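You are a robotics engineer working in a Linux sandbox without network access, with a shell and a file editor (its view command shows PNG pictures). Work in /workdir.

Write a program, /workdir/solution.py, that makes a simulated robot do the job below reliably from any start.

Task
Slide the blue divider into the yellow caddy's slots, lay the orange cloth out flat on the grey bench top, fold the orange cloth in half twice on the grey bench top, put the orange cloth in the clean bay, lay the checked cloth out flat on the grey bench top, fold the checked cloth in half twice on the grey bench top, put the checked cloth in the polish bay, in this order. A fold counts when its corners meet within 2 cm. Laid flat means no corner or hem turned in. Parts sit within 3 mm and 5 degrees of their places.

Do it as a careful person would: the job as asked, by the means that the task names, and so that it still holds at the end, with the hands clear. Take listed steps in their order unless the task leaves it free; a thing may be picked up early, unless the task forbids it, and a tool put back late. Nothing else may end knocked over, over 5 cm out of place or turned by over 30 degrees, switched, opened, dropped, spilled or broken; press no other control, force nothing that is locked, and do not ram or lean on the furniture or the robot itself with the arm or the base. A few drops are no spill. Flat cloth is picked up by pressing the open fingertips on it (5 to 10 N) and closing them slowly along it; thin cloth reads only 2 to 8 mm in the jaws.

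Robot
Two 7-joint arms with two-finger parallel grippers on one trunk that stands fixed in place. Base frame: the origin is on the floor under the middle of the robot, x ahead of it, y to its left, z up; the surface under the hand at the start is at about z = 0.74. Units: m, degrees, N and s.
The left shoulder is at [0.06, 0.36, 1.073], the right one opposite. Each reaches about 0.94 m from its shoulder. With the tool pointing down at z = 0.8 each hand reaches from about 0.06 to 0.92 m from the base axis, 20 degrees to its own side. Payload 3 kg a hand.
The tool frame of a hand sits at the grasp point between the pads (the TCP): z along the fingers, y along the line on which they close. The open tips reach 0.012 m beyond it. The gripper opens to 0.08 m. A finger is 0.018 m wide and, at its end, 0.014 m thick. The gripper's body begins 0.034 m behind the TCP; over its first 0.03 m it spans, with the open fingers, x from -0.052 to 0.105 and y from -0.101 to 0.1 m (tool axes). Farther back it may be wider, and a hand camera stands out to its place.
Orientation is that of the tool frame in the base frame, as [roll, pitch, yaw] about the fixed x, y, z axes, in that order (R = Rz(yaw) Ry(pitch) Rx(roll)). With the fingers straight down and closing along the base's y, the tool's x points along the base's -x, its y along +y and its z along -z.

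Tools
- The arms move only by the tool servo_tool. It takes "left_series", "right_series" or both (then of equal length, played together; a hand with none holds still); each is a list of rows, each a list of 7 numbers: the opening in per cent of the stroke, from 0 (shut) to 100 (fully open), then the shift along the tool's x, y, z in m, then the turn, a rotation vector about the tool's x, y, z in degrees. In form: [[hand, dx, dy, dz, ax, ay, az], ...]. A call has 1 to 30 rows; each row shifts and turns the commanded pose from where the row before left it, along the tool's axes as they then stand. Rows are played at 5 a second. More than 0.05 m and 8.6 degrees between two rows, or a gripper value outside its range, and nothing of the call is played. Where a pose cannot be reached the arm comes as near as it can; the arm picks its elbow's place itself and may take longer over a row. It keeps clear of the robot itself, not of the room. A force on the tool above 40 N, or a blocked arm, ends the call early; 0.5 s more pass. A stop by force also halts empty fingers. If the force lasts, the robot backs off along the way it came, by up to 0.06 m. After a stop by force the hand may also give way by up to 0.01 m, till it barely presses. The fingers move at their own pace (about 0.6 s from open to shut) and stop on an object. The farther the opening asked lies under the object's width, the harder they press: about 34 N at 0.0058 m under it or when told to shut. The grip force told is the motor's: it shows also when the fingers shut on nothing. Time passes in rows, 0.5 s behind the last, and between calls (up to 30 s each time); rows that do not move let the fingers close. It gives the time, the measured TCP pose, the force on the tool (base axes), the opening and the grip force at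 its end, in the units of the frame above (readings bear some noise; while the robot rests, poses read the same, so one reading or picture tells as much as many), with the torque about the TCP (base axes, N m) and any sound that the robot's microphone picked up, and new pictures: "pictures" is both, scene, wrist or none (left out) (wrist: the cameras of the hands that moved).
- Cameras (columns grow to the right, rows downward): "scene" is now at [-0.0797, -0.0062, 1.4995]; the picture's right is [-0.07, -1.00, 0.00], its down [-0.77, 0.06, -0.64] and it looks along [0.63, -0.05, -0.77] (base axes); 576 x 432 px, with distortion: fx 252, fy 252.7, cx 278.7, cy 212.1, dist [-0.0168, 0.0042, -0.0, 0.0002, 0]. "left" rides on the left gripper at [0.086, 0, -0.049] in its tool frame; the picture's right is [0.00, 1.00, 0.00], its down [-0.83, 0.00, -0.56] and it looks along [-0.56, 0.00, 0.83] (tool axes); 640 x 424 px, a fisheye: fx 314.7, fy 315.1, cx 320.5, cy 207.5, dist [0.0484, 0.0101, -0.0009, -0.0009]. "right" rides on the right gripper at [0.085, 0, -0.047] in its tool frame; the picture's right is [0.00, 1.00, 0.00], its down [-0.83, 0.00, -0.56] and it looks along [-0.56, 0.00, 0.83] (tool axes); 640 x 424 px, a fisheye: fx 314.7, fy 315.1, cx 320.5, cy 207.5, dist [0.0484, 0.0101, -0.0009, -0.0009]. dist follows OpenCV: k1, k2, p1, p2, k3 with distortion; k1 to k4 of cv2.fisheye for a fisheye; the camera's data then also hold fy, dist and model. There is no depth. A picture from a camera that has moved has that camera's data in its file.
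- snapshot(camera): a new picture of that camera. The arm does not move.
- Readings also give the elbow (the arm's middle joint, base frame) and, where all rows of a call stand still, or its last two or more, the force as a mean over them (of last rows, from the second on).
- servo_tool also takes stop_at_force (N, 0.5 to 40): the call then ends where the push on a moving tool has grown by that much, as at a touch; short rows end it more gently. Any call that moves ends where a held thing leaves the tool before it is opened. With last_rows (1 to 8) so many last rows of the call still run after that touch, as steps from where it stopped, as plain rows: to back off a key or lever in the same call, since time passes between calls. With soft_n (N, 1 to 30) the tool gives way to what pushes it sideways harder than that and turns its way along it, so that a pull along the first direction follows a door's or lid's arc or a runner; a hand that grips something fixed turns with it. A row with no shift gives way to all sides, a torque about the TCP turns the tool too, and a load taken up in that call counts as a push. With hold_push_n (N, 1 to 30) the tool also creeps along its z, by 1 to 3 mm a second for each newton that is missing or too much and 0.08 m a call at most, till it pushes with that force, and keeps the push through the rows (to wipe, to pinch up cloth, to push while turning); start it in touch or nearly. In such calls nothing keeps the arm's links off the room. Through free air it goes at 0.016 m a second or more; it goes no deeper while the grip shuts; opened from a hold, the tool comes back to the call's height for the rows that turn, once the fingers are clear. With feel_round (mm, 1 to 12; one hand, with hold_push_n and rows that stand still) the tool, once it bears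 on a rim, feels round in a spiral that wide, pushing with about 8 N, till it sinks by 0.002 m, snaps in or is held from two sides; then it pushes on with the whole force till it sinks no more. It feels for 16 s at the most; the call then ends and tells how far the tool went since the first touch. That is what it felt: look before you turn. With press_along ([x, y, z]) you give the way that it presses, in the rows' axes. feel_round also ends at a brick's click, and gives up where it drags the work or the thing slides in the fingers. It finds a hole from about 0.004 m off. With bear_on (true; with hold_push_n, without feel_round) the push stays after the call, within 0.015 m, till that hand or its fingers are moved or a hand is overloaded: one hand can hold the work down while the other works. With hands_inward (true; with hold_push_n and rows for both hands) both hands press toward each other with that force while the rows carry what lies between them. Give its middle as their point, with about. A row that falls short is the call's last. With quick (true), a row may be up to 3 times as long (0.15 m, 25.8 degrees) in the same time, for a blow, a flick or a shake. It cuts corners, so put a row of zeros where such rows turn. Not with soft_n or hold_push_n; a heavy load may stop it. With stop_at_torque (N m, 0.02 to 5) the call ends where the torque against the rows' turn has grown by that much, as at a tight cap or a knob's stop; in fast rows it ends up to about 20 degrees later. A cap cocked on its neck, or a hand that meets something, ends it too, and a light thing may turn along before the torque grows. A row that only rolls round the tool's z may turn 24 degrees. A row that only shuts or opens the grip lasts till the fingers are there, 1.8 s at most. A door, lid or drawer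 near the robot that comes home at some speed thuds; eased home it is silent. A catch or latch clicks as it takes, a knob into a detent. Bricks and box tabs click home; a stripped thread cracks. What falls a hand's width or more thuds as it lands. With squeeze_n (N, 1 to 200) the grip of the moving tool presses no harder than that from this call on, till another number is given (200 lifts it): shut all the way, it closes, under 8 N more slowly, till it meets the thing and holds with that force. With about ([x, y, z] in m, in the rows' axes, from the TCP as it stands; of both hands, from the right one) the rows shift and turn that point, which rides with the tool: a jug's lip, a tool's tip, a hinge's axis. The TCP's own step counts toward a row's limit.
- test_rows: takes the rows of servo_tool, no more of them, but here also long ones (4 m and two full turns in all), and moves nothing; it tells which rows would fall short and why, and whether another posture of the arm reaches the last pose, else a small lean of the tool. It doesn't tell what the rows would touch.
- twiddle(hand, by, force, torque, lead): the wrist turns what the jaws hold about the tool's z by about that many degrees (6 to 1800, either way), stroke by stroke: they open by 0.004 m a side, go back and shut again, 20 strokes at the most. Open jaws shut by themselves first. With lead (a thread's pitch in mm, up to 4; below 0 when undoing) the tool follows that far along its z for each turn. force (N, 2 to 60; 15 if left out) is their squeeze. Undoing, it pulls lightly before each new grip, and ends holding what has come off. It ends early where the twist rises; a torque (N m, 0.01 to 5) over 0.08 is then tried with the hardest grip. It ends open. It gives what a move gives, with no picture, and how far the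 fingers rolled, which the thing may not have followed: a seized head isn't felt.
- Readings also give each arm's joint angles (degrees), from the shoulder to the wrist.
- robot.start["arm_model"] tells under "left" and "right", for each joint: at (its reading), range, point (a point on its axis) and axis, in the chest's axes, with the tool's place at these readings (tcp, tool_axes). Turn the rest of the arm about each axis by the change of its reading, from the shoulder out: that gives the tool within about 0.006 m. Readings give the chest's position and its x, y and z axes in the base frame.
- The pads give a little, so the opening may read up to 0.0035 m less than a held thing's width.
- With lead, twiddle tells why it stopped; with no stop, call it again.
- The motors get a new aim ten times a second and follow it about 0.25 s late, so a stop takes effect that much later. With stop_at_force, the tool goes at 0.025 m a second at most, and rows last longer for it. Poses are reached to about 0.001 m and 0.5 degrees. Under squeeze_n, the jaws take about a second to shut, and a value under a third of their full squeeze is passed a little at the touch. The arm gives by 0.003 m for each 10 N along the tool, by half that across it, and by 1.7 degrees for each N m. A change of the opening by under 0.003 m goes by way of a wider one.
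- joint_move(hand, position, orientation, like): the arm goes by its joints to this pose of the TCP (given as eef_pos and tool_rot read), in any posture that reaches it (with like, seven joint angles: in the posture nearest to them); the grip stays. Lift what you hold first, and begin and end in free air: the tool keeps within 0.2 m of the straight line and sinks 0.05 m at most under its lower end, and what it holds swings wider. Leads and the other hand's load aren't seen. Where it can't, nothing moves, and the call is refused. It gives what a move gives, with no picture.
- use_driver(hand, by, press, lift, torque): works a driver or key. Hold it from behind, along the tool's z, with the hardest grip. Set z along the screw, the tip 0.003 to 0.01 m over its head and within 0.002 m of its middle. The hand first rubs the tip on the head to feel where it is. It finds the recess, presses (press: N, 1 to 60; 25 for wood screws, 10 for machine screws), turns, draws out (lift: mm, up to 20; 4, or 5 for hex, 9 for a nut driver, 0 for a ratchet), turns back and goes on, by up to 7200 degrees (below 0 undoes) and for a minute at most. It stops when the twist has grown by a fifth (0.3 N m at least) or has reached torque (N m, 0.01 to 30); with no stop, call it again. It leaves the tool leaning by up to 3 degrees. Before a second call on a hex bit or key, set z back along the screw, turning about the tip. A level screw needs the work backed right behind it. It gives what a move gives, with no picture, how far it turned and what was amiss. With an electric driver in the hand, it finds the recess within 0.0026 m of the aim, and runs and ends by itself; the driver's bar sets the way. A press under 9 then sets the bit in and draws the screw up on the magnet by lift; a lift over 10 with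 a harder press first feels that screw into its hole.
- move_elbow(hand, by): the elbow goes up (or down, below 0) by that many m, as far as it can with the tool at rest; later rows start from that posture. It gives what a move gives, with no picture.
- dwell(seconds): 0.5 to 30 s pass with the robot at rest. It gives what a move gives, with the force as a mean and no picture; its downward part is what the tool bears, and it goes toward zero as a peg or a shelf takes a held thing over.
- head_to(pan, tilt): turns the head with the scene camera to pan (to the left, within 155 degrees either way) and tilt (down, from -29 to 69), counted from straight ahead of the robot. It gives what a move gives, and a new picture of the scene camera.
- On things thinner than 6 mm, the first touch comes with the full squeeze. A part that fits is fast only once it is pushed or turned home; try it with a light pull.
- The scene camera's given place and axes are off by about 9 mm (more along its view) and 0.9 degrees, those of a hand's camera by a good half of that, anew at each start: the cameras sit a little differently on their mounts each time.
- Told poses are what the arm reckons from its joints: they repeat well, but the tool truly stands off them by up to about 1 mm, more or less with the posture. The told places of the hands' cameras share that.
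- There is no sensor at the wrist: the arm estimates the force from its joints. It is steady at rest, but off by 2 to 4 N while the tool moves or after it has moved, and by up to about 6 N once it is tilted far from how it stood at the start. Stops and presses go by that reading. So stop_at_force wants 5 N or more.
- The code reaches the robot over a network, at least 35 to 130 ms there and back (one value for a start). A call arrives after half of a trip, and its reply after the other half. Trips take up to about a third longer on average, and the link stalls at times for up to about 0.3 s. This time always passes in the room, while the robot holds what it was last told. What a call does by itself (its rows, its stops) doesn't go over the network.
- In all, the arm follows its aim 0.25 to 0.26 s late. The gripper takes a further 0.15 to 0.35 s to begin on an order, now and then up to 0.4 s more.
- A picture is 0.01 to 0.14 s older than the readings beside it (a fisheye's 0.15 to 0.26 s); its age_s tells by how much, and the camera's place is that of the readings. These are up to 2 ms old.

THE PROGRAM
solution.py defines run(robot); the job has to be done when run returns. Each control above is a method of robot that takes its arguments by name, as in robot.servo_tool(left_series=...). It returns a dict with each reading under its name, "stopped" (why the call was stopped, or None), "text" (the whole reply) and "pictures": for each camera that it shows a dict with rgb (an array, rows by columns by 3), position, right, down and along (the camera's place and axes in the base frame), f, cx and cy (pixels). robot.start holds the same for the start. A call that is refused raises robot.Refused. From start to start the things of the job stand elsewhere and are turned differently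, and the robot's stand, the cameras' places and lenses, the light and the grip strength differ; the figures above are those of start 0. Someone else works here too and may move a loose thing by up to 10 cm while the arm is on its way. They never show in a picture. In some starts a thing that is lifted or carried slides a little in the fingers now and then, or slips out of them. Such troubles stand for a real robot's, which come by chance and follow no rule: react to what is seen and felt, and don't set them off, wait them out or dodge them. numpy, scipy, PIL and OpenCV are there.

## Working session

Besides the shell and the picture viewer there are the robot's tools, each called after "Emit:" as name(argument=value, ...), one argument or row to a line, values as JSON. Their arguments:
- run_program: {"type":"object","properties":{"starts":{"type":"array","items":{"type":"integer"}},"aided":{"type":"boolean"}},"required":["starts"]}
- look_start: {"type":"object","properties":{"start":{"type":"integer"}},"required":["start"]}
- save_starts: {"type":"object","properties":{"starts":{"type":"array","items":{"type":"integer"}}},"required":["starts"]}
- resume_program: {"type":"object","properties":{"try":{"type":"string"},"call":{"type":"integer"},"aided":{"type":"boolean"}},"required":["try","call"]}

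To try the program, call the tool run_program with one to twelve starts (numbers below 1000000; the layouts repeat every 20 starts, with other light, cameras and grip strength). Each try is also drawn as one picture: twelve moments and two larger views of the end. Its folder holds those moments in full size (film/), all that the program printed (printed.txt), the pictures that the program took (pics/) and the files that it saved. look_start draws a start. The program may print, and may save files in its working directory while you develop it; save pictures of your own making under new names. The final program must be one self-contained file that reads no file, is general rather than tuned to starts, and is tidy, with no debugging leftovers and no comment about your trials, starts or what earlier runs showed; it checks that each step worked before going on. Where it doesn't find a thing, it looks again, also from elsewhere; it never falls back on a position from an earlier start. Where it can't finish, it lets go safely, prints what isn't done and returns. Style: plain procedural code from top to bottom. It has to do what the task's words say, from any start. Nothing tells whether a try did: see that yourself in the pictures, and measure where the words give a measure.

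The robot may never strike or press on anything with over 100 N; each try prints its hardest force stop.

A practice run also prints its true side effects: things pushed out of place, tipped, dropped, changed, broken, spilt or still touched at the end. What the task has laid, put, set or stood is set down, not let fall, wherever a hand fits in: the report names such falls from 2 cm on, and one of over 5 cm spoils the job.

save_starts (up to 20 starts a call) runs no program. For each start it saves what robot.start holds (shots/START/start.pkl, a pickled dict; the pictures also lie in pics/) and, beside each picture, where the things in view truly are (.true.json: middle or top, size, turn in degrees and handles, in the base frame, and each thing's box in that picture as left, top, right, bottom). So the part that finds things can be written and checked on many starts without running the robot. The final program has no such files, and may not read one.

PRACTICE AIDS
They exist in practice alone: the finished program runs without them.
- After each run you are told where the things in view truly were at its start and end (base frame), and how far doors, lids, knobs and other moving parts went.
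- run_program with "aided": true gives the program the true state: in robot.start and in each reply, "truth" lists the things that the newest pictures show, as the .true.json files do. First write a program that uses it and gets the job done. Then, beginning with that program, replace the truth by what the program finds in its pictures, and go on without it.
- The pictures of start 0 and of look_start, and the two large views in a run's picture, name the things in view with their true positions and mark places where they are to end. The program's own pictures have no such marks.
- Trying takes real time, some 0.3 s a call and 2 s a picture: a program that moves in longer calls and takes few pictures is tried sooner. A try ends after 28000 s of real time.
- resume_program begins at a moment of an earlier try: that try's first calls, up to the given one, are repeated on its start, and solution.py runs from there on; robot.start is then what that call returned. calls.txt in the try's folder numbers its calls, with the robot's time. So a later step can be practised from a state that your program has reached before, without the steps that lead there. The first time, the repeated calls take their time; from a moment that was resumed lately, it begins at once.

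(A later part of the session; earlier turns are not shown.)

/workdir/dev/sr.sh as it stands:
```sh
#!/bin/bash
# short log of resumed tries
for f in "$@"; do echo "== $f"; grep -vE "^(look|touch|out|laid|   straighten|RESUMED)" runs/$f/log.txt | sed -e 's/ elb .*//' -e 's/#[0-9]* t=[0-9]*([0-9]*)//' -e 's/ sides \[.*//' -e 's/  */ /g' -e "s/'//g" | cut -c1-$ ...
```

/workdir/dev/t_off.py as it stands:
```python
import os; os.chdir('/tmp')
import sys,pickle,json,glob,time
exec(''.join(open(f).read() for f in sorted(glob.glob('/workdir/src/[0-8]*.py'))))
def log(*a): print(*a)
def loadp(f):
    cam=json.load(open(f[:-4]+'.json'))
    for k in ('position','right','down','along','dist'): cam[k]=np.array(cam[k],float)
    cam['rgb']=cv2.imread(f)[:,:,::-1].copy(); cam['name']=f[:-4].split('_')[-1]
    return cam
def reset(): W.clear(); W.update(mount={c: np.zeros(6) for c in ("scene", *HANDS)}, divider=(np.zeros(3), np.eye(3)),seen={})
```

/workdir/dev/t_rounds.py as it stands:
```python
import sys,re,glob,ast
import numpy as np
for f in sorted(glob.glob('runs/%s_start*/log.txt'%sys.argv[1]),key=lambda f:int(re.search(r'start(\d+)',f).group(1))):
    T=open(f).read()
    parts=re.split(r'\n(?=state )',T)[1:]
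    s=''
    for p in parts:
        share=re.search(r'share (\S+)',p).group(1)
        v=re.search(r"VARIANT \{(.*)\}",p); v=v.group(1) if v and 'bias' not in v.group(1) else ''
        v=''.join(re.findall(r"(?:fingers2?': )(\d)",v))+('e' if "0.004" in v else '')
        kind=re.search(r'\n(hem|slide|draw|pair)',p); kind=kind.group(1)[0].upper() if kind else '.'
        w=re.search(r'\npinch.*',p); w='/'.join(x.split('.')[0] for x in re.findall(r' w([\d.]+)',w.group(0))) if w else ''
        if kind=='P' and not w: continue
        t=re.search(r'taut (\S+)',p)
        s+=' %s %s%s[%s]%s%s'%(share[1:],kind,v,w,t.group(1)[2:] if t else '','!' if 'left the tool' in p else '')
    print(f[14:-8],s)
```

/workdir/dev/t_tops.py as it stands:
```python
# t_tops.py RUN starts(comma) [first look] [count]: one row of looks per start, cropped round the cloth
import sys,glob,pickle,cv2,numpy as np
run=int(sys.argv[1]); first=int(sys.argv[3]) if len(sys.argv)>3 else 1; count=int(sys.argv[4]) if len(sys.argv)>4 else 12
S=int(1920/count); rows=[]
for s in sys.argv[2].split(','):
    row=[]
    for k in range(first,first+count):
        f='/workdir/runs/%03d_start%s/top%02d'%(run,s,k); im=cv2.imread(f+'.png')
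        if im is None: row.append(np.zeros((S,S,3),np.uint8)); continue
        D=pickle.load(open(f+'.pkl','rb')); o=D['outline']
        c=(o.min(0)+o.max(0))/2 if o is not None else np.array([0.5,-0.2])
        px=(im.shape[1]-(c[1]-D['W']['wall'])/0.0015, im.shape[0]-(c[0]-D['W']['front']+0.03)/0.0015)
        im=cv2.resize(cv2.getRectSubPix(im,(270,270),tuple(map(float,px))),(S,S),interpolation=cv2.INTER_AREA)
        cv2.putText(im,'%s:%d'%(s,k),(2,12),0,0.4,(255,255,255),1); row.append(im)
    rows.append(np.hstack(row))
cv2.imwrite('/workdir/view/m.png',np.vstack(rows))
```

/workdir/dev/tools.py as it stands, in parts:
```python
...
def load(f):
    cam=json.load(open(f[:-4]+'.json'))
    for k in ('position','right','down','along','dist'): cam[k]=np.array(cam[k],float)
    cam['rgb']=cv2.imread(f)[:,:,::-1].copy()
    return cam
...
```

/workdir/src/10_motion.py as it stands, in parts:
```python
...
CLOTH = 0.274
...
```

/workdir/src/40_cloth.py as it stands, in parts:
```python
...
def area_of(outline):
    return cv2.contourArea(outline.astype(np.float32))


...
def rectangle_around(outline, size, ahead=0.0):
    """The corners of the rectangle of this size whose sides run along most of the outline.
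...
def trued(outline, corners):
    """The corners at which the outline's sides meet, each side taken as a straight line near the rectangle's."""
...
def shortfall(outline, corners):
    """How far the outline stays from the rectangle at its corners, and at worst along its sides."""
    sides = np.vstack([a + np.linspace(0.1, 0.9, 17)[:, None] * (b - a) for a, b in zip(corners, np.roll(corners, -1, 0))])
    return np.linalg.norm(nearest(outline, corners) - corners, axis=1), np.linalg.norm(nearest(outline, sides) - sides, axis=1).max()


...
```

```bash
cd /workdir; python3 dev/t_rounds.py 012; python3 dev/t_tops.py 12 0,1,2,3,4,5,6,7 3 10; cat dev/fake.py; sed -n 1,200p <(git -C /workdir log 2>/dev/null | head -5); grep -n "def vary" -A22 runs/012_start0/solution.py; grep -n "def run" -A28 runs/012_start0/solution.py
```

```text
0  .30 P0[1/2]277 .87 H1e[2/2]248 .75 S[] .98 H1[13/13]259 .87 S[] .87 S[] .98 D[2/2]
1  .29 P1[4/4]344! .23 D1[4] .24 P1[5/3]202 .33 P0[2/8]326 .49 P1[3/3]258 .84 H0[3/4]261 .83 S[] .98 D[6/3]
2  .30 D1[3] .17 D0[5] .17 D1[3] .32 P0[4/3]291 .41 P0[8/2]230 .84 H1e[2/2]247 .75 S[] .97 D[10/10]
3  .28 P0[3/2]241! .16 D0[7] .18 D1[4] .37 P0[3/3]308 .42 P1[5/2]253 .77 H1e[3/2]223 .74 S[] .91 H0[2/2]224 .83 S[] .91 D[8/2]
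4  .28 D1[2] .43 P0[3/2]201 .87 P1e[3/2]198 .80 H0[3/2]210 .76 S[] .81 P1e[8/2]200 .92 H1e[2/2]252 .74 S[] .99 .[2/2]
5  .28 D1[3] .37 P0[3/8]281 .32 P0[3/3]271 .30 P1[2/3]288 .57 P1[3/3]281! .18 D0[6] .29 P1[3/3]166 .27 P1[3/3]184 .61 .[]
6  .29 D1[3] .39 P0[2/2]293 .51 P0[4/2]265 .80 H1e[3/2]284! .20 P1[3/2]193 .51 P0[2/2]191 .82 P0[8/2]230 .70 .[]
7  .28 D1[3] .31 P0[3/2]349 .48 P1[2/2]232 .86 H0[9/2]256 .85 S[] .93 H0[2/2]251 .89 S[] .96 D[2/2]
8  .30 D1[1] .34 P1[2/2]268 .63 P0[2/2]254 .93 H1[2/2]245 .78 S[] .85 S[] .95 H1e[12/12]248 .73 S[] .96 P0e[2/1]246 .95 H1[2/2] .54 .[]
9  .29 D1[2] .42 P0[3/2]177 .50 P0[4/2]136 .66 P1[3/2]145 .59 P0[2/2]180 .62 P0[6/2]166 .68 P1[2/2]194 .63 .[]
10  .29 D0[38] .31 D0[3] .47 P0[3/4]267 .76 H0e[2/2]249 .81 S[] .89 S[] .97 D[10/2]
11  .28 D1[3] .44 P1[3/1] .42 P1[5/3]332! .15 D1[8] .19 D1[6] .24 P1[5/4]244 .54 P1[3/3]250 .88 H0e[2/2]251 .83 S[] .98 D[10/10]
# dry run against a kinematic stand-in with recorded pictures, to catch coding errors
import sys,os,pickle,glob,copy
os.chdir('/tmp'); src=open('/workdir/solution.py').read(); G={}; exec(compile(src,'solution.py','exec'),G)
import numpy as np; from scipy.spatial.transform import Rotation as R
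start=pickle.load(open('/workdir/shots/4/start.pkl','rb'))
looks=[pickle.load(open(f,'rb')) for f in sorted(glob.glob('/workdir/runs/007_start4/top*.pkl'))]
class Robot:
    class Refused(Exception): pass
    def __init__(s): s.start=start; s.now={k:v for k,v in start.items() if k!='pictures'}; s.k=0
    def servo_tool(s,**kw):
        n=dict(s.now)
        for h in ('left','right'):
            rows=kw.get(h+'_series')
            if not rows: continue
            assert len(rows)<=30
            p=np.array(n[h+'_eef_pos']); r=R.from_euler('xyz',n[h+'_tool_rot'],degrees=True)
            for row in rows:
                assert 0<=row[0]<=100 and np.linalg.norm(row[1:4])<=0.05 and np.linalg.norm(row[4:])<=8.6,row
                p=p+r.apply(row[1:4]); r=r*R.from_rotvec(row[4:],degrees=True)
            n[h+'_eef_pos']=p.tolist(); n[h+'_tool_rot']=r.as_euler('xyz',degrees=True).tolist(); n[h+'_grip_width']=max(0.003,rows[-1][0]*0.0008)
        n['clock']+=len(rows or kw['left_series'])*0.2+0.6; s.now=n; return n
    def joint_move(s,**kw): return s.now
    def snapshot(s,camera): return dict(pictures={camera:s.pic},truth=s.truth)
rb=Robot(); W=G['W']; seq=[int(a) for a in sys.argv[1:]]
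def survey(): W.update({k:looks[0]['W'][k] for k in ('front','wall','caddy','mount')},bay=dict(clean=.095,polish=-.095)); return True
G['survey']=survey; G['fit_divider']=lambda:True; old=G['look_at']
def look_at(name):
    D=looks[seq.pop(0)-1] if seq else sys.exit('ran out of looks'); rb.pic=D['W']['picture']; rb.truth=[D['truth']]; return old(name)
G['look_at']=look_at
if 'V' in G: G['V'].update(flat=0.03); G['again']=lambda:True
G['run'](rb)
1141:def vary(share):
1142-    if share>0.72: pick(edge=[0.004,0.02],fingers2=[0,1.25])
1143-    else: pick(fingers=[0,1.25])
1144-def run(robot):
1145-    robot=Spy(robot)
1146-    W.update(robot=robot, now=robot.start, opening=dict.fromkeys(HANDS, STROKE), seen={}, chance=np.random.default_rng(1),
1147-             mount={camera: np.zeros(6) for camera in ("scene", *HANDS)}, divider=(np.zeros(3), np.eye(3)))
1148-    survey()
1149-    W["name"]="checked"; clear_away("checked")
1150-    for name,bay,until in (("orange","clean",290),):
1151-        W["name"]=name; V.update(until=until)
1152-        corners=lay_flat(name)
1153-        V.update(pics=True)
1154-        pick(bias2=[0.006],hems=[0,0.018],op2=[0.06,0.07],tilt=[35,45],pz=[0.002],deep=[0.025],aside=[0.0,0.025],across=[0.04],low=[0.016,0.03])
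1155-        if corners is not None: corners=fold_first(name,corners)
1156-        if corners is not None: corners=fold_second(name,corners)
1157-        if corners is not None: stow(name,bay,corners)
1158-    say("end")
1144:def run(robot):
1145-    robot=Spy(robot)
1146-    W.update(robot=robot, now=robot.start, opening=dict.fromkeys(HANDS, STROKE), seen={}, chance=np.random.default_rng(1),
1147-             mount={camera: np.zeros(6) for camera in ("scene", *HANDS)}, divider=(np.zeros(3), np.eye(3)))
1148-    survey()
1149-    W["name"]="checked"; clear_away("checked")
1150-    for name,bay,until in (("orange","clean",290),):
1151-        W["name"]=name; V.update(until=until)
1152-        corners=lay_flat(name)
1153-        V.update(pics=True)
1154-        pick(bias2=[0.006],hems=[0,0.018],op2=[0.06,0.07],tilt=[35,45],pz=[0.002],deep=[0.025],aside=[0.0,0.025],across=[0.04],low=[0.016,0.03])
1155-        if corners is not None: corners=fold_first(name,corners)
1156-        if corners is not None: corners=fold_second(name,corners)
1157-        if corners is not None: stow(name,bay,corners)
1158-    say("end")
```

View /workdir/view/m.png

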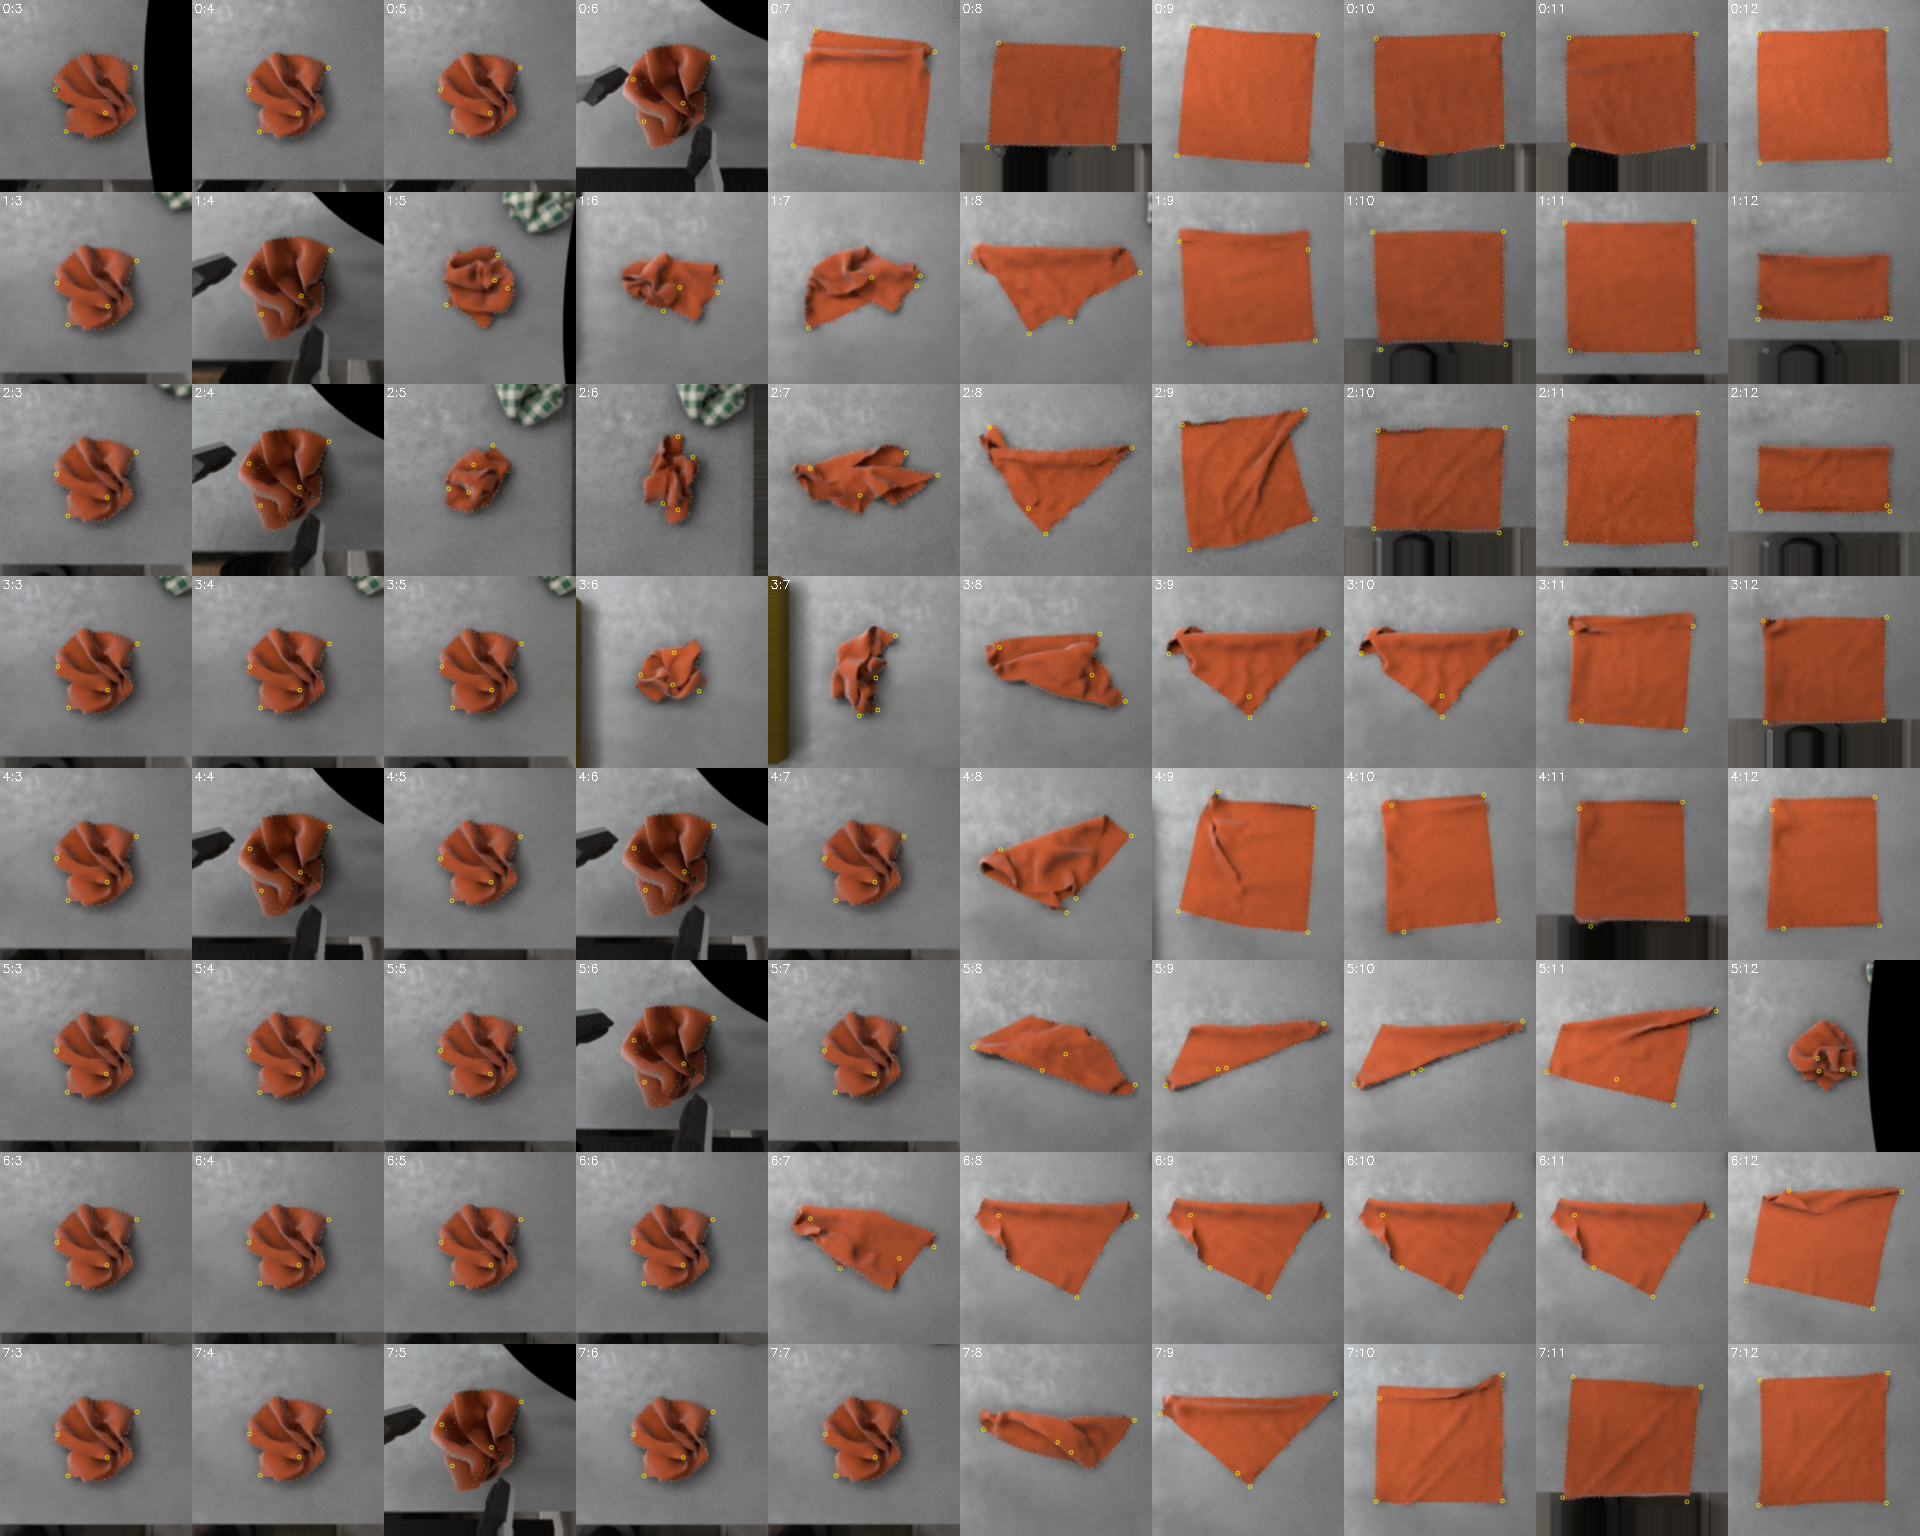

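```bash
cd /workdir; grep -h "^state" runs/012*/log.txt runs/009*/log.txt | awk '$5>0.86' | sort -k5 | cut -c14-140; python3 - <<'E'
import pickle,glob
D=pickle.load(open('/workdir/runs/012_start0/top12.pkl','rb')); print(D['truth'])
D=pickle.load(open('/workdir/runs/033_start0/top01.pkl','rb')); print(D['truth'])
E
cat runs/033_start0/printed.txt | tail -30
```

```text
4 share 0.87 corners [ 5. 11. 39. 23.] sides 35 true [ 6. 11. 36. 31.] open 0.88
7 share 0.87 corners [10.  4. 40. 46.] sides 37 true [ 8.  2. 37. 51.] open 0.89
8 share 0.87 corners [11.  4. 40. 44.] sides 37 true [ 9.  4. 35. 48.] open 0.88
 10 share 0.87 corners [12. 10. 12. 30.] sides 36 true [17.  6. 49. 15.] open 0.88
 7 share 0.87 corners [14. 31.  9. 10.] sides 33 true [10. 42.  5. 17.] open 0.89
6 share 0.87 corners [21. 42.  5.  7.] sides 45 true [19. 36.  3.  8.] open 0.89
4 share 0.87 corners [22.  4. 14. 40.] sides 28 true [19.  1. 18. 56.] open 0.88
8 share 0.87 corners [22. 36.  4.  6.] sides 37 true [19. 35.  2.  5.] open 0.89
 4 share 0.87 corners [23. 35.  4. 14.] sides 36 true [31. 50.  2. 14.] open 0.89
6 share 0.87 corners [28. 43. 20.  7.] sides 36 true [26. 47. 17.  1.] open 0.88
 9 share 0.87 corners [34. 18.  6. 14.] sides 33 true [28. 27.  5. 14.] open 0.89
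4 share 0.87 corners [34. 33.  4.  6.] sides 27 true [32. 40.  0.  1.] open 0.88
3 share 0.87 corners [36. 20.  3. 24.] sides 27 true [38. 19.  4. 54.] open 0.88
 6 share 0.87 corners [38.  9. 26.  8.] sides 39 true [36.  7. 40.  3.] open 0.88
 11 share 0.87 corners [45. 18.  4.  6.] sides 43 true [69. 17.  3.  2.] open 0.88
7 share 0.87 corners [46. 12.  5.  4.] sides 44 true [45.  8.  2.  4.] open 0.88
 6 share 0.88 corners [ 3.  7.  8. 37.] sides 34 true [ 1.  1.  5. 61.] open 0.9
7 share 0.88 corners [ 5.  5.  8. 50.] sides 49 true [ 3.  2.  3. 68.] open 0.89
3 share 0.88 corners [ 6.  9. 29. 27.] sides 33 true [ 2.  5. 23. 51.] open 0.92
6 share 0.88 corners [10.  1. 25. 31.] sides 34 true [ 5.  3. 38. 32.] open 0.9
 8 share 0.88 corners [22. 38.  7.  2.] sides 28 true [17. 42. 17. 13.] open 0.9
8 share 0.88 corners [25. 31.  3.  3.] sides 35 true [31. 26.  4.  4.] open 0.91
11 share 0.88 corners [28. 26. 10.  4.] sides 32 true [52. 45.  6.  3.] open 0.89
9 share 0.88 corners [47.  8.  4.  5.] sides 47 true [47.  3.  2.  2.] open 0.9
6 share 0.89 corners [ 5.  3.  6. 47.] sides 34 true [ 2.  3.  3. 72.] open 0.9
10 share 0.89 corners [11.  2. 23. 25.] sides 24 true [ 8.  4. 27. 30.] open 0.92
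4 share 0.89 corners [13.  2.  8. 34.] sides 28 true [ 7.  4.  5. 39.] open 0.9
 8 share 0.89 corners [13.  7. 31.  7.] sides 25 true [10.  2. 35.  5.] open 0.9
10 share 0.89 corners [14.  1. 25. 37.] sides 35 true [17.  4. 39. 21.] open 0.9
11 share 0.89 corners [19. 42.  4.  2.] sides 43 true [23. 37.  2.  3.] open 0.91
13 share 0.89 corners [22.  5. 28. 13.] sides 30 true [38.  2. 20.  7.] open 0.94
 8 share 0.89 corners [23. 28.  5.  9.] sides 27 true [17. 23.  6. 13.] open 0.95
5 share 0.89 corners [26.  7.  3. 31.] sides 30 true [37.  3.  4. 29.] open 0.91
7 share 0.89 corners [53. 18.  3.  6.] sides 46 true [55. 18.  3.  3.] open 0.91
5 share 0.90 corners [ 2.  7. 20. 36.] sides 23 true [11. 15. 18. 41.] open 0.92
 7 share 0.90 corners [ 3.  7. 11. 35.] sides 35 true [ 1.  3.  6. 65.] open 0.9
9 share 0.90 corners [ 5.  6. 18. 31.] sides 25 true [ 1.  1. 13. 34.] open 0.92
9 share 0.90 corners [ 7.  6. 34.  8.] sides 31 true [ 3.  3. 30.  6.] open 0.93
5 share 0.90 corners [ 8.  2. 21. 23.] sides 31 true [ 4.  2. 31. 18.] open 0.92
7 share 0.90 corners [24. 12.  3. 16.] sides 22 true [34.  8.  2.  9.] open 0.92
6 share 0.90 corners [32.  7.  7. 15.] sides 30 true [55.  4.  5. 14.] open 0.92
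10 share 0.91 corners [ 2.  8.  9. 27.] sides 27 true [ 3.  3.  7. 20.] open 0.94
9 share 0.91 corners [ 3.  5. 19. 23.] sides 24 true [ 4.  2. 31. 32.] open 0.93
10 share 0.91 corners [ 3.  5. 21. 23.] sides 22 true [11. 15. 16. 20.] open 0.96
10 share 0.91 corners [ 3. 17. 25.  7.] sides 23 true [ 3. 15. 23. 15.] open 0.92
8 share 0.91 corners [ 4.  6. 20. 28.] sides 22 true [14. 15. 16. 24.] open 0.95
12 share 0.91 corners [ 5. 17. 24.  3.] sides 20 true [10. 14. 23. 11.] open 0.93
 6 share 0.91 corners [ 6.  4. 22. 23.] sides 21 true [15. 12. 21. 22.] open 0.94
8 share 0.91 corners [14.  3. 30. 16.] sides 27 true [13.  2. 36.  9.] open 0.92
 7 share 0.91 corners [14. 19.  8. 24.] sides 22 true [14. 19.  5. 25.] open 0.93
6 share 0.91 corners [20. 23.  1.  5.] sides 24 true [17. 19. 13. 12.] open 0.95
3 share 0.92 corners [ 5.  5. 26. 16.] sides 22 true [ 4.  5. 23. 13.] open 0.93
7 share 0.92 corners [ 6.  3.  9. 24.] sides 27 true [ 2.  2.  7. 21.] open 0.94
5 share 0.92 corners [ 6.  5.  7. 27.] sides 26 true [ 2.  3.  5. 38.] open 0.93
11 share 0.92 corners [ 7.  3. 13. 20.] sides 21 true [ 4.  2.  9. 32.] open 0.93
 7 share 0.92 corners [ 8. 24. 12. 22.] sides 20 true [ 1. 34.  7. 31.] open 0.93
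7 share 0.92 corners [ 9.  8. 21. 13.] sides 20 true [ 7.  7. 33. 11.] open 0.95
11 share 0.92 corners [25. 13. 17. 11.] sides 19 true [31. 13. 23.  8.] open 0.92
10 share 0.92 corners [53. 10.  5.  8.] sides 45 true [95.  9.  0.  3.] open 0.93
7 share 0.93 corners [ 6.  4. 18. 15.] sides 15 true [ 7.  5. 13. 11.] open 0.96
10 share 0.93 corners [ 7. 25.  6.  8.] sides 23 true [ 1. 32.  6.  5.] open 0.95
 10 share 0.93 corners [11. 13.  3. 14.] sides 14 true [13. 11.  1. 12.] open 0.95
10 share 0.93 corners [13.  9.  7.  3.] sides 22 true [10.  8.  5.  3.] open 0.95
9 share 0.93 corners [14.  7. 16.  2.] sides 13 true [10.  8. 11.  5.] open 0.96
6 share 0.93 corners [19.  6.  4.  9.] sides 18 true [30.  2.  3.  9.] open 0.94
5 share 0.93 corners [24.  9.  7.  6.] sides 17 true [17.  6.  6.  5.] open 0.94
7 share 0.94 corners [ 5.  8.  7. 25.] sides 20 true [ 1.  6.  3. 21.] open 0.96
 9 share 0.94 corners [ 6. 25.  4.  8.] sides 13 true [ 4. 28.  2.  6.] open 0.95
8 share 0.94 corners [ 8. 23.  5.  7.] sides 21 true [ 4. 31.  3.  5.] open 0.96
 10 share 0.94 corners [11. 24.  6.  7.] sides 21 true [ 7. 19.  2. 10.] open 0.98
 8 share 0.94 corners [12.  7. 16.  6.] sides 13 true [ 7.  7. 25.  1.] open 0.96
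 9 share 0.94 corners [15. 18. 18.  2.] sides 16 true [19. 28. 22.  3.] open 0.94
 6 share 0.94 corners [20. 20. 11.  8.] sides 16 true [20. 23.  9. 11.] open 0.97
8 share 0.95 corners [ 2.  5.  4. 22.] sides 19 true [ 2.  1.  3. 32.] open 0.96
6 share 0.95 corners [ 7. 23.  3.  8.] sides 19 true [ 4. 32.  4.  8.] open 0.95
10 share 0.95 corners [11.  8.  4.  8.] sides 13 true [8. 8. 3. 3.] open 0.97
4 share 0.95 corners [12.  5.  5.  2.] sides 18 true [8. 4. 3. 3.] open 0.97
9 share 0.95 corners [12.  9.  5.  5.] sides 12 true [9. 5. 3. 2.] open 0.98
 7 share 0.95 corners [16.  4. 15.  7.] sides 15 true [15.  2. 26.  2.] open 0.96
13 share 0.95 corners [25.  7.  5.  3.] sides 19 true [22.  6.  2.  3.] open 0.97
11 share 0.96 corners [ 5.  6.  7. 13.] sides 9 true [4. 4. 3. 9.] open 0.98
11 share 0.96 corners [ 8.  8. 10.  7.] sides 7 true [ 5.  6. 10.  5.] open 0.97
9 share 0.96 corners [ 9. 17.  6.  6.] sides 13 true [ 5. 20.  5.  3.] open 0.96
11 share 0.96 corners [11.  2. 10.  4.] sides 7 true [5. 3. 6. 2.] open 0.98
12 share 0.96 corners [13.  8.  5.  4.] sides 15 true [10.  6.  1.  3.] open 0.98
3 share 0.96 corners [18.  7.  7.  2.] sides 11 true [19. 12.  3.  4.] open 0.96
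8 share 0.96 corners [8. 8. 6. 6.] sides 11 true [4. 4. 3. 1.] open 0.98
10 share 0.97 corners [ 6. 11.  6.  8.] sides 6 true [ 3. 15.  5.  4.] open 0.98
11 share 0.97 corners [ 6. 12.  7.  7.] sides 5 true [ 3. 15.  5.  3.] open 0.98
8 share 0.97 corners [11.  2. 11.  7.] sides 7 true [14.  7.  6.  2.] open 0.98
14 share 0.97 corners [22.  6.  6.  4.] sides 5 true [37.  2.  3.  3.] open 1.0
5 share 0.97 corners [3. 6. 4. 9.] sides 4 true [4. 4. 1. 3.] open 0.99
8 share 0.98 corners [ 2.  6.  6. 11.] sides 5 true [ 4.  1.  0. 10.] open 1.0
 5 share 0.98 corners [ 4.  4.  2. 10.] sides 13 true [3. 5. 4. 9.] open 0.99
13 share 0.98 corners [ 6.  3. 10.  2.] sides 7 true [2. 4. 6. 1.] open 0.98
6 share 0.98 corners [12.  3.  5.  5.] sides 7 true [10.  1.  2.  3.] open 1.0
9 share 0.98 corners [8. 4. 5. 5.] sides 4 true [5. 1. 0. 3.] open 1.0
 7 share 0.99 corners [3. 2. 4. 8.] sides 13 true [ 3.  5. 12.  8.] open 1.0
12 share 0.99 corners [3. 6. 6. 6.] sides 3 true [2. 3. 1. 1.] open 1.0
{'name': 'orange cloth', 'centre': [0.529, -0.133, 0.741], 'corners': [[0.388, 0.0, 0.741], [0.395, -0.273, 0.741], [0.67, -0.268, 0.742], [0.662, 0.001, 0.747]], 'top_z': 0.748, 'own_corners': [[0.395, -0.273, 0.741], [0.388, 0.0, 0.741], [0.662, 0.001, 0.747], [0.67, -0.268, 0.742]], 'lies_open': 1.0}
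{'name': 'orange cloth', 'centre': [0.402, -0.05, 0.744], 'corners': [[0.331, 0.013, 0.745], [0.335, -0.122, 0.751], [0.471, -0.119, 0.755], [0.471, 0.015, 0.752]], 'top_z': 0.755, 'own_corners': [[0.335, 0.014, 0.746], [0.34, 0.012, 0.741], [0.336, 0.009, 0.743], [0.331, 0.013, 0.745]], 'lies_open': 0.26}
```

```bash
cd /workdir; grep -h "STOP" runs/012*/log.txt | cut -c14-120 | sed -e 's/[0-9]\+/N/g' | sort | uniq -c | sort -rn | head; grep -h -A1 "STOP" runs/012*/log.txt | grep -A1 -i "force" | cut -c1-200 | head -40; N=220 dev/sr.sh 033_start0; cat dev/t_stop2.py | head -30
```

```text
      6 N stopped in row N (right hand): the force on the tool passed its limit at N N (the readings are from aft
      6 N stopped in row N (right hand): the force on the tool passed its limit at N N (the readings are from af
      4 N stopped in row N (left hand): the held thing left the tool; the commanded pose is now the measured one
      1 N stopped in row N (right hand): the held thing left the tool; the commanded pose is now the measured one
      1 N stopped in row N (right hand): the arm was blocked (forearm on something outside); the commanded pose is
   STOP call 85 stopped in row 3 (right hand): the force on the tool passed its limit at 40 N (the readings are from after the stop); the commanded pose is now the me
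pinch #85 t=166(459) | L [0.4284, 0.0117, 0.7543] F[-0.6, -0.5, 0.3] w13.2 | R [0.4148, -0.2361, 0.7541] F[0.8, -1.0, 1.4] w13.8 elb 0.25 [21, 20, 0, 157, 6, 3, -73]
--
   STOP call 98 stopped in row 4 (right hand): the force on the tool passed its limit at 40 N (the readings are from after the stop); the commanded pose is now the me
   SHORT [[0.191, 0.001, 0.002, 0.0, 0.0, 0.0], [0.191, 0.0, 0.003, 0.1, 0.1, 0.0]] stopped in row 4 (right hand): the force on the tool passed its limit at 40 N (the readings are from after the stop)
--
--
   STOP call 58 stopped in row 3 (right hand): the force on the tool passed its limit at 40 N (the readings are from after the stop); the commanded pose is now the me
pinch #58 t=100(226) | R [0.4722, -0.4227, 0.7546] F[-4.6, 1.3, 7.3] w38.4 elb 0.25 [-10, 23, 1, 150, 0, 8, -44]
--
   STOP call 81 stopped in row 4 (right hand): the force on the tool passed its limit at 40 N (the readings are from after the stop); the commanded pose is now the me
pinch #81 t=154(319) | R [0.4909, -0.441, 0.7541] F[-1.7, 1.3, 0.2] w3.1 elb 0.25 [-6, 25, -3, 146, 6, 10, -54]
--
   STOP call 128 stopped in row 5 (right hand): the force on the tool passed its limit at 40 N (the readings are from after the stop); the commanded pose is now the me
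   SHORT [[0.191, 0.001, 0.002, 0.1, 0.1, 0.0], [0.189, 0.001, 0.002, 0.0, 0.0, 0.0]] stopped in row 5 (right hand): the force on the tool passed its limit at 40 N (the readings are from after the sto
--
--
   STOP call 133 stopped in row 3 (right hand): the force on the tool passed its limit at 40 N (the readings are from after the stop); the commanded pose is now the me
pinch #133 t=260(708) | L [0.4587, -0.0252, 0.7547] F[2.2, -1.1, -0.8] w2.2 | R [0.47, -0.2637, 0.7539] F[-2.9, 1.5, 3.2] w2.2 elb 0.28 [16, 23, -1, 149, 6, 8, -84]
--
   STOP call 92 stopped in row 3 (right hand): the force on the tool passed its limit at 40 N (the readings are from after the stop); the commanded pose is now the me
pinch #92 t=175(510) | L [0.6768, 0.0026, 0.7547] F[-0.3, 0.2, 0.9] w2.7 | R [0.6975, -0.2411, 0.7519] F[-0.7, 0.1, 4.0] w3.7 elb 0.23 [9, 45, 2, 102, -2, 33, -83]
--
   STOP call 54 stopped in row 4 (right hand): the force on the tool passed its limit at 40 N (the readings are from after the stop); the commanded pose is now the me
pinch #54 t=105(262) | R [0.512, -0.2516, 0.7549] F[1.9, 1.4, 3.4] w3.1 elb 0.26 [4, 27, 7, 141, -13, 13, -43]
--
   STOP call 110 stopped in row 4 (right hand): the force on the tool passed its limit at 40 N (the readings are from after the stop); the commanded pose is now the me
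pinch #110 t=172(494) | L [0.4691, -0.0575, 0.7543] F[-0.4, -1.3, 1.2] w2.4 | R [0.4665, -0.2916, 0.7542] F[-3.0, 0.5, 3.4] w2.4 elb 0.28 [14, 23, -2, 151, 9, 7, -86]
--
   STOP call 123 stopped in row 5 (right hand): the force on the tool passed its limit at 40 N (the readings are from after the stop); the commanded pose is now the me
   SHORT [[0.134, 0.002, 0.002, 0.2, 0.1, 0.2], [0.134, 0.001, 0.002, 0.0, 0.0, 0.1]] stopped in row 5 (right hand): the force on the tool passed its limit at 40 N (the readings are from after the sto
--
   STOP call 135 stopped in row 3 (right hand): the force on the tool passed its limit at 40 N (the readings are from after the stop); the commanded pose is now the me
pinch #135 t=225(602) | L [0.4403, -0.0389, 0.7541] F[-0.7, -0.8, 2.6] w12.6 | R [0.4255, -0.2793, 0.754] F[-2.3, 1.0, 3.6] w12.3 elb 0.28 [15, 20, -1, 157, 7, 3, -80]
--
   STOP call 167 stopped in row 1 (right hand): the force on the tool passed its limit at 40 N (the readings are from after the stop); the commanded pose is now the me
   SHORT [[0.0, 0.001, 0.08, 0.0, 0.1, 0.1], [0.0, 0.0, 0.08, 0.0, 0.0, 0.1]] stopped in row 1 (right hand): the force on the tool passed its limit at 40 N (the readings are from after the stop); the 
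== 033_start0
VARIANT {from_hem: 0.043, bay: polish}
 seen ora [[335, 14, 746], [340, 12, 741], [336, 9, 743], [331, 13, 745]] open 0.26 top 0.755
FOLDED [0.14 0.14] corners [1. 3. 2. 3.] sides 2 quad [135. 139. 139. 137.] PAIRS [ 4. 5. 6. 7. 7. 10.]
pinch | L [0.443, -0.0276, 0.7552] F[4.0, -1.2, 10.1] w3.8
 edge ora [[327, 12, 746], [334, 12, 741], [329, 8, 743], [322, 11, 745]] open 0.24 top 0.757
peeled | L [0.3563, -0.0303, 0.8899] F[-0.3, -0.3, -1.0] w3.8
 peeled ora [[343, 23, 762], [374, 11, 755], [366, 13, 755], [365, 15, 753]] open 0.08 top 0.89
over bay | L [0.3559, 0.0844, 0.91] F[0.1, -0.3, 0.0] w3.8
 hang ora [[309, 86, 779], [313, 95, 775], [310, 89, 775], [308, 87, 773]] open 0.07 top 0.91
in bay | L [0.3543, 0.3038, 0.7679] F[-0.6, -1.5, 1.3] w3.8
 down ora [[301, 187, 751], [303, 191, 745], [304, 187, 748], [299, 184, 750]] open 0.25 top 0.768
 stowed ora [[301, 187, 751], [303, 191, 745], [304, 187, 748], [299, 184, 750]] open 0.26 top 0.76
STOWED [4. 4. 5. 6. 7. 9.]
import sys,re,glob,ast
import numpy as np
out=[]
def R(l):
    m=re.search(r'R (\[.*?\]) F(\[.*?\]) w([\d.]+)',l); return np.array(ast.literal_eval(m.group(1))),np.array(ast.literal_eval(m.group(2))),float(m.group(3))
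for f in sorted(glob.glob('runs/%s_start*/log.txt'%sys.argv[1])):
    L=open(f).read().split('\n')
    for i,l in enumerate(L):
        if l.startswith('touch') and '| R' in l:
            j=i+1
            while L[j].startswith('   '): j+=1
            if '| R' not in L[j]: continue
            p,F,w=R(l); p2,F2,w2=R(L[j])
            out.append((np.hypot(p[0]-.06,p[1]+.36),'limit at 40' in L[i+1],L[j].split()[0],p[2],F[2],p2[2],F2,w2,np.round(1000*(p2-p)[:2],1)))
out.sort(key=lambda r:r[0])
for r in out:
    if r[0]<0.45 or r[1]: print('%.2f'%r[0],'STOP' if r[1] else '    ',*r[2:])
for a,b in ((0.45,0.5),(0.5,0.6),(0.6,0.8)):
    s=[r for r in out if a<=r[0]<b and not r[1]]
    print(a,b,len(s),np.mean([r[4] for r in s]).round(1),np.mean([r[6][2] for r in s]).round(1),np.max([r[6][2] for r in s]))
```

```bash
cd /workdir; cat > dev/t_flat.py <<'E'
exec(open('/workdir/dev/t_off.py').read())
rows=[]
for f in sorted(glob.glob('/workdir/runs/%s_start*/top*.pkl'%sys.argv[1])):
    D=pickle.load(open(f,'rb')); o=D['outline']
    if o is None or not D['truth']: continue
    share=area_of(o)/CLOTH**2
    if share<0.92: continue
    c=rectangle_around(o,np.full(2,CLOTH)); q=trued(o,c)
    a,s=shortfall(o,q); a0,s0=shortfall(o,c)
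    t=np.array(D['truth']['own_corners'])
    off=np.linalg.norm(t[None,:,:2]-q[:,None],axis=2).min(1)
    L=np.linalg.norm(q-np.roll(q,-1,0),axis=1)
    rows.append((share,f[14:-4],'%.3f'%share,'rect',np.round(a0*1000),round(s0*1000),'trued',np.round(a*1000),round(s*1000),'L',np.round(L*1000),'off',np.round(off*1000),D['truth']['lies_open'],'top',D['truth']['top_z']))
for r in sorted(rows,key=lambda r:r[0]): print(*r[1:])
E
python3 dev/t_flat.py '0[01][92]'
```

```text
009_start10/top10 0.922 rect [ 6.  3.  9. 24.] 27 trued [ 5.  1.  8. 10.] 8 L [270. 271. 274. 240.] off [ 4.  5.  6. 20.] 0.94 top 0.755
009_start8/top10 0.923 rect [ 9.  8. 21. 13.] 20 trued [4. 6. 1. 9.] 5 L [268. 252. 275. 260.] off [ 3.  7. 10. 14.] 0.95 top 0.754
009_start6/top14 0.923 rect [25. 13. 17. 11.] 19 trued [14.  1. 12.  7.] 12 L [263. 263. 267. 267.] off [20.  4. 18.  5.] 0.92 top 0.763
009_start8/top14 0.924 rect [ 7.  3. 13. 20.] 21 trued [1. 4. 6. 2.] 8 L [268. 258. 275. 250.] off [ 3.  3. 15. 11.] 0.93 top 0.754
012_start7/top12 0.927 rect [14.  7. 16.  2.] 13 trued [5. 1. 2. 4.] 5 L [266. 263. 258. 269.] off [ 2.  7.  6. 10.] 0.96 top 0.75
009_start11/top08 0.927 rect [24.  9.  7.  6.] 17 trued [7. 3. 4. 6.] 8 L [262. 261. 271. 260.] off [7. 8. 5. 6.] 0.94 top 0.752
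009_start3/top09 0.930 rect [19.  6.  4.  9.] 18 trued [2. 4. 2. 3.] 7 L [275. 271. 264. 248.] off [7. 2. 1. 6.] 0.94 top 0.754
009_start8/top13 0.932 rect [13.  9.  7.  3.] 22 trued [2. 7. 3. 3.] 16 L [274. 269. 272. 243.] off [20.  5.  5.  5.] 0.95 top 0.754
012_start8/top10 0.933 rect [ 6.  4. 18. 15.] 15 trued [1. 5. 2. 8.] 5 L [271. 259. 267. 263.] off [5. 6. 4. 3.] 0.96 top 0.755
009_start2/top13 0.933 rect [ 7. 25.  6.  8.] 23 trued [10.  2.  6.  4.] 6 L [274. 245. 270. 274.] off [4. 4. 6. 0.] 0.95 top 0.754
009_start4/top26 0.935 rect [11. 13.  3. 14.] 14 trued [2. 6. 4. 3.] 4 L [258. 269. 275. 259.] off [5. 6. 2. 4.] 0.95 top 0.754
009_start9/top26 0.936 rect [11. 24.  6.  7.] 21 trued [ 2. 19.  2.  6.] 11 L [269. 267. 269. 258.] off [11. 14.  4.  8.] 0.98 top 0.754
009_start7/top10 0.939 rect [ 5.  8.  7. 25.] 20 trued [4. 6. 5. 5.] 6 L [274. 272. 268. 251.] off [1. 3. 6. 2.] 0.96 top 0.757
009_start5/top25 0.940 rect [12.  7. 16.  6.] 13 trued [ 6.  4. 14.  4.] 6 L [273. 262. 270. 262.] off [ 7. 10. 23.  2.] 0.96 top 0.751
009_start9/top22 0.940 rect [20. 20. 11.  8.] 16 trued [ 8. 20.  5.  5.] 5 L [273. 271. 264. 259.] off [ 7. 23.  2.  7.] 0.97 top 0.757
009_start2/top11 0.941 rect [ 8. 23.  5.  7.] 21 trued [7. 3. 5. 3.] 5 L [273. 254. 268. 268.] off [ 2. 10.  7.  5.] 0.96 top 0.754
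009_start6/top26 0.942 rect [ 6. 25.  4.  8.] 13 trued [ 3. 13.  3.  1.] 5 L [263. 263. 270. 267.] off [ 1. 21.  2.  1.] 0.95 top 0.752
009_start1/top25 0.943 rect [15. 18. 18.  2.] 16 trued [12.  3. 15.  1.] 5 L [275. 254. 270. 271.] off [16. 11. 17.  5.] 0.94 top 0.754
009_start0/top11 0.946 rect [ 2.  5.  4. 22.] 19 trued [2. 5. 1. 3.] 6 L [271. 271. 275. 250.] off [ 4.  2.  6. 11.] 0.96 top 0.754
009_start5/top24 0.947 rect [16.  4. 15.  7.] 15 trued [ 7.  3. 12.  4.] 8 L [270. 271. 272. 260.] off [ 9.  1. 23.  5.] 0.96 top 0.756
009_start8/top07 0.948 rect [12.  5.  5.  2.] 18 trued [4. 3. 2. 4.] 9 L [275. 258. 275. 259.] off [11. 12.  3.  1.] 0.97 top 0.756
009_start2/top09 0.948 rect [ 7. 23.  3.  8.] 19 trued [ 2. 10.  4.  4.] 6 L [270. 261. 273. 265.] off [ 2. 18.  3.  7.] 0.95 top 0.753
012_start8/top13 0.950 rect [11.  8.  4.  8.] 13 trued [1. 1. 5. 6.] 4 L [269. 267. 273. 263.] off [8. 2. 4. 3.] 0.97 top 0.755
012_start8/top16 0.952 rect [25.  7.  5.  3.] 19 trued [8. 7. 2. 4.] 3 L [273. 272. 272. 255.] off [10.  5.  4.  2.] 0.97 top 0.754
009_start4/top12 0.954 rect [12.  9.  5.  5.] 12 trued [2. 5. 4. 3.] 3 L [275. 265. 271. 261.] off [4. 6. 3. 3.] 0.98 top 0.748
012_start8/top15 0.956 rect [13.  8.  5.  4.] 15 trued [5. 2. 4. 4.] 7 L [269. 265. 274. 266.] off [6. 2. 5. 3.] 0.98 top 0.755
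012_start7/top14 0.956 rect [11.  2. 10.  4.] 7 trued [4. 2. 2. 6.] 3 L [264. 264. 272. 272.] off [3. 6. 3. 2.] 0.98 top 0.749
009_start4/top11 0.957 rect [8. 8. 6. 6.] 11 trued [2. 3. 6. 6.] 4 L [268. 267. 275. 263.] off [6. 4. 4. 3.] 0.98 top 0.748
009_start8/top06 0.958 rect [18.  7.  7.  2.] 11 trued [6. 3. 4. 6.] 4 L [258. 265. 279. 270.] off [6. 7. 3. 4.] 0.96 top 0.758
009_start7/top12 0.961 rect [ 9. 17.  6.  6.] 13 trued [6. 8. 5. 5.] 5 L [272. 265. 271. 268.] off [ 2.  9. 10.  8.] 0.96 top 0.758
009_start0/top14 0.962 rect [ 5.  6.  7. 13.] 9 trued [5. 4. 4. 4.] 5 L [276. 271. 268. 259.] off [7. 2. 1. 1.] 0.98 top 0.75
009_start5/top14 0.962 rect [ 8.  8. 10.  7.] 7 trued [5. 4. 3. 6.] 3 L [269. 262. 274. 270.] off [4. 2. 3. 5.] 0.97 top 0.753
012_start2/top11 0.966 rect [11.  2. 11.  7.] 7 trued [7. 1. 4. 6.] 3 L [270. 270. 268. 270.] off [10.  6.  3.  2.] 0.98 top 0.75
009_start0/top08 0.971 rect [3. 6. 4. 9.] 4 trued [3. 3. 3. 3.] 3 L [273. 268. 269. 268.] off [3. 2. 2. 3.] 0.99 top 0.75
012_start10/top17 0.971 rect [22.  6.  6.  4.] 5 trued [22.  1.  4.  4.] 4 L [271. 266. 275. 273.] off [37.  5.  2.  4.] 1.0 top 0.749
009_start7/top13 0.972 rect [ 6. 11.  6.  8.] 6 trued [4. 9. 7. 3.] 3 L [273. 272. 272. 264.] off [ 2. 12.  6.  6.] 0.98 top 0.752
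009_start7/top14 0.974 rect [ 6. 12.  7.  7.] 5 trued [6. 9. 6. 3.] 3 L [272. 270. 272. 270.] off [ 3. 12.  6.  3.] 0.98 top 0.752
012_start0/top09 0.976 rect [12.  3.  5.  5.] 7 trued [8. 2. 5. 5.] 4 L [266. 270. 276. 273.] off [6. 6. 3. 1.] 1.0 top 0.748
012_start11/top16 0.976 rect [ 6.  3. 10.  2.] 7 trued [1. 2. 5. 3.] 5 L [269. 272. 273. 267.] off [9. 2. 2. 1.] 0.98 top 0.75
012_start1/top11 0.980 rect [ 2.  6.  6. 11.] 5 trued [2. 3. 6. 8.] 3 L [272. 272. 272. 272.] off [3. 4. 2. 7.] 1.0 top 0.755
009_start3/top21 0.982 rect [ 4.  4.  2. 10.] 13 trued [5. 4. 2. 6.] 11 L [275. 274. 268. 271.] off [3. 4. 7. 6.] 0.99 top 0.748
012_start0/top12 0.982 rect [8. 4. 5. 5.] 4 trued [6. 3. 4. 5.] 3 L [270. 273. 275. 271.] off [3. 2. 3. 3.] 1.0 top 0.748
012_start4/top15 0.986 rect [3. 6. 6. 6.] 3 trued [4. 1. 5. 6.] 3 L [268. 270. 275. 276.] off [3. 1. 0. 3.] 1.0 top 0.748
009_start3/top23 0.995 rect [3. 2. 4. 8.] 13 trued [5. 3. 7. 3.] 8 L [273. 287. 276. 262.] off [ 2.  6. 21. 10.] 1.0 top 0.749
```

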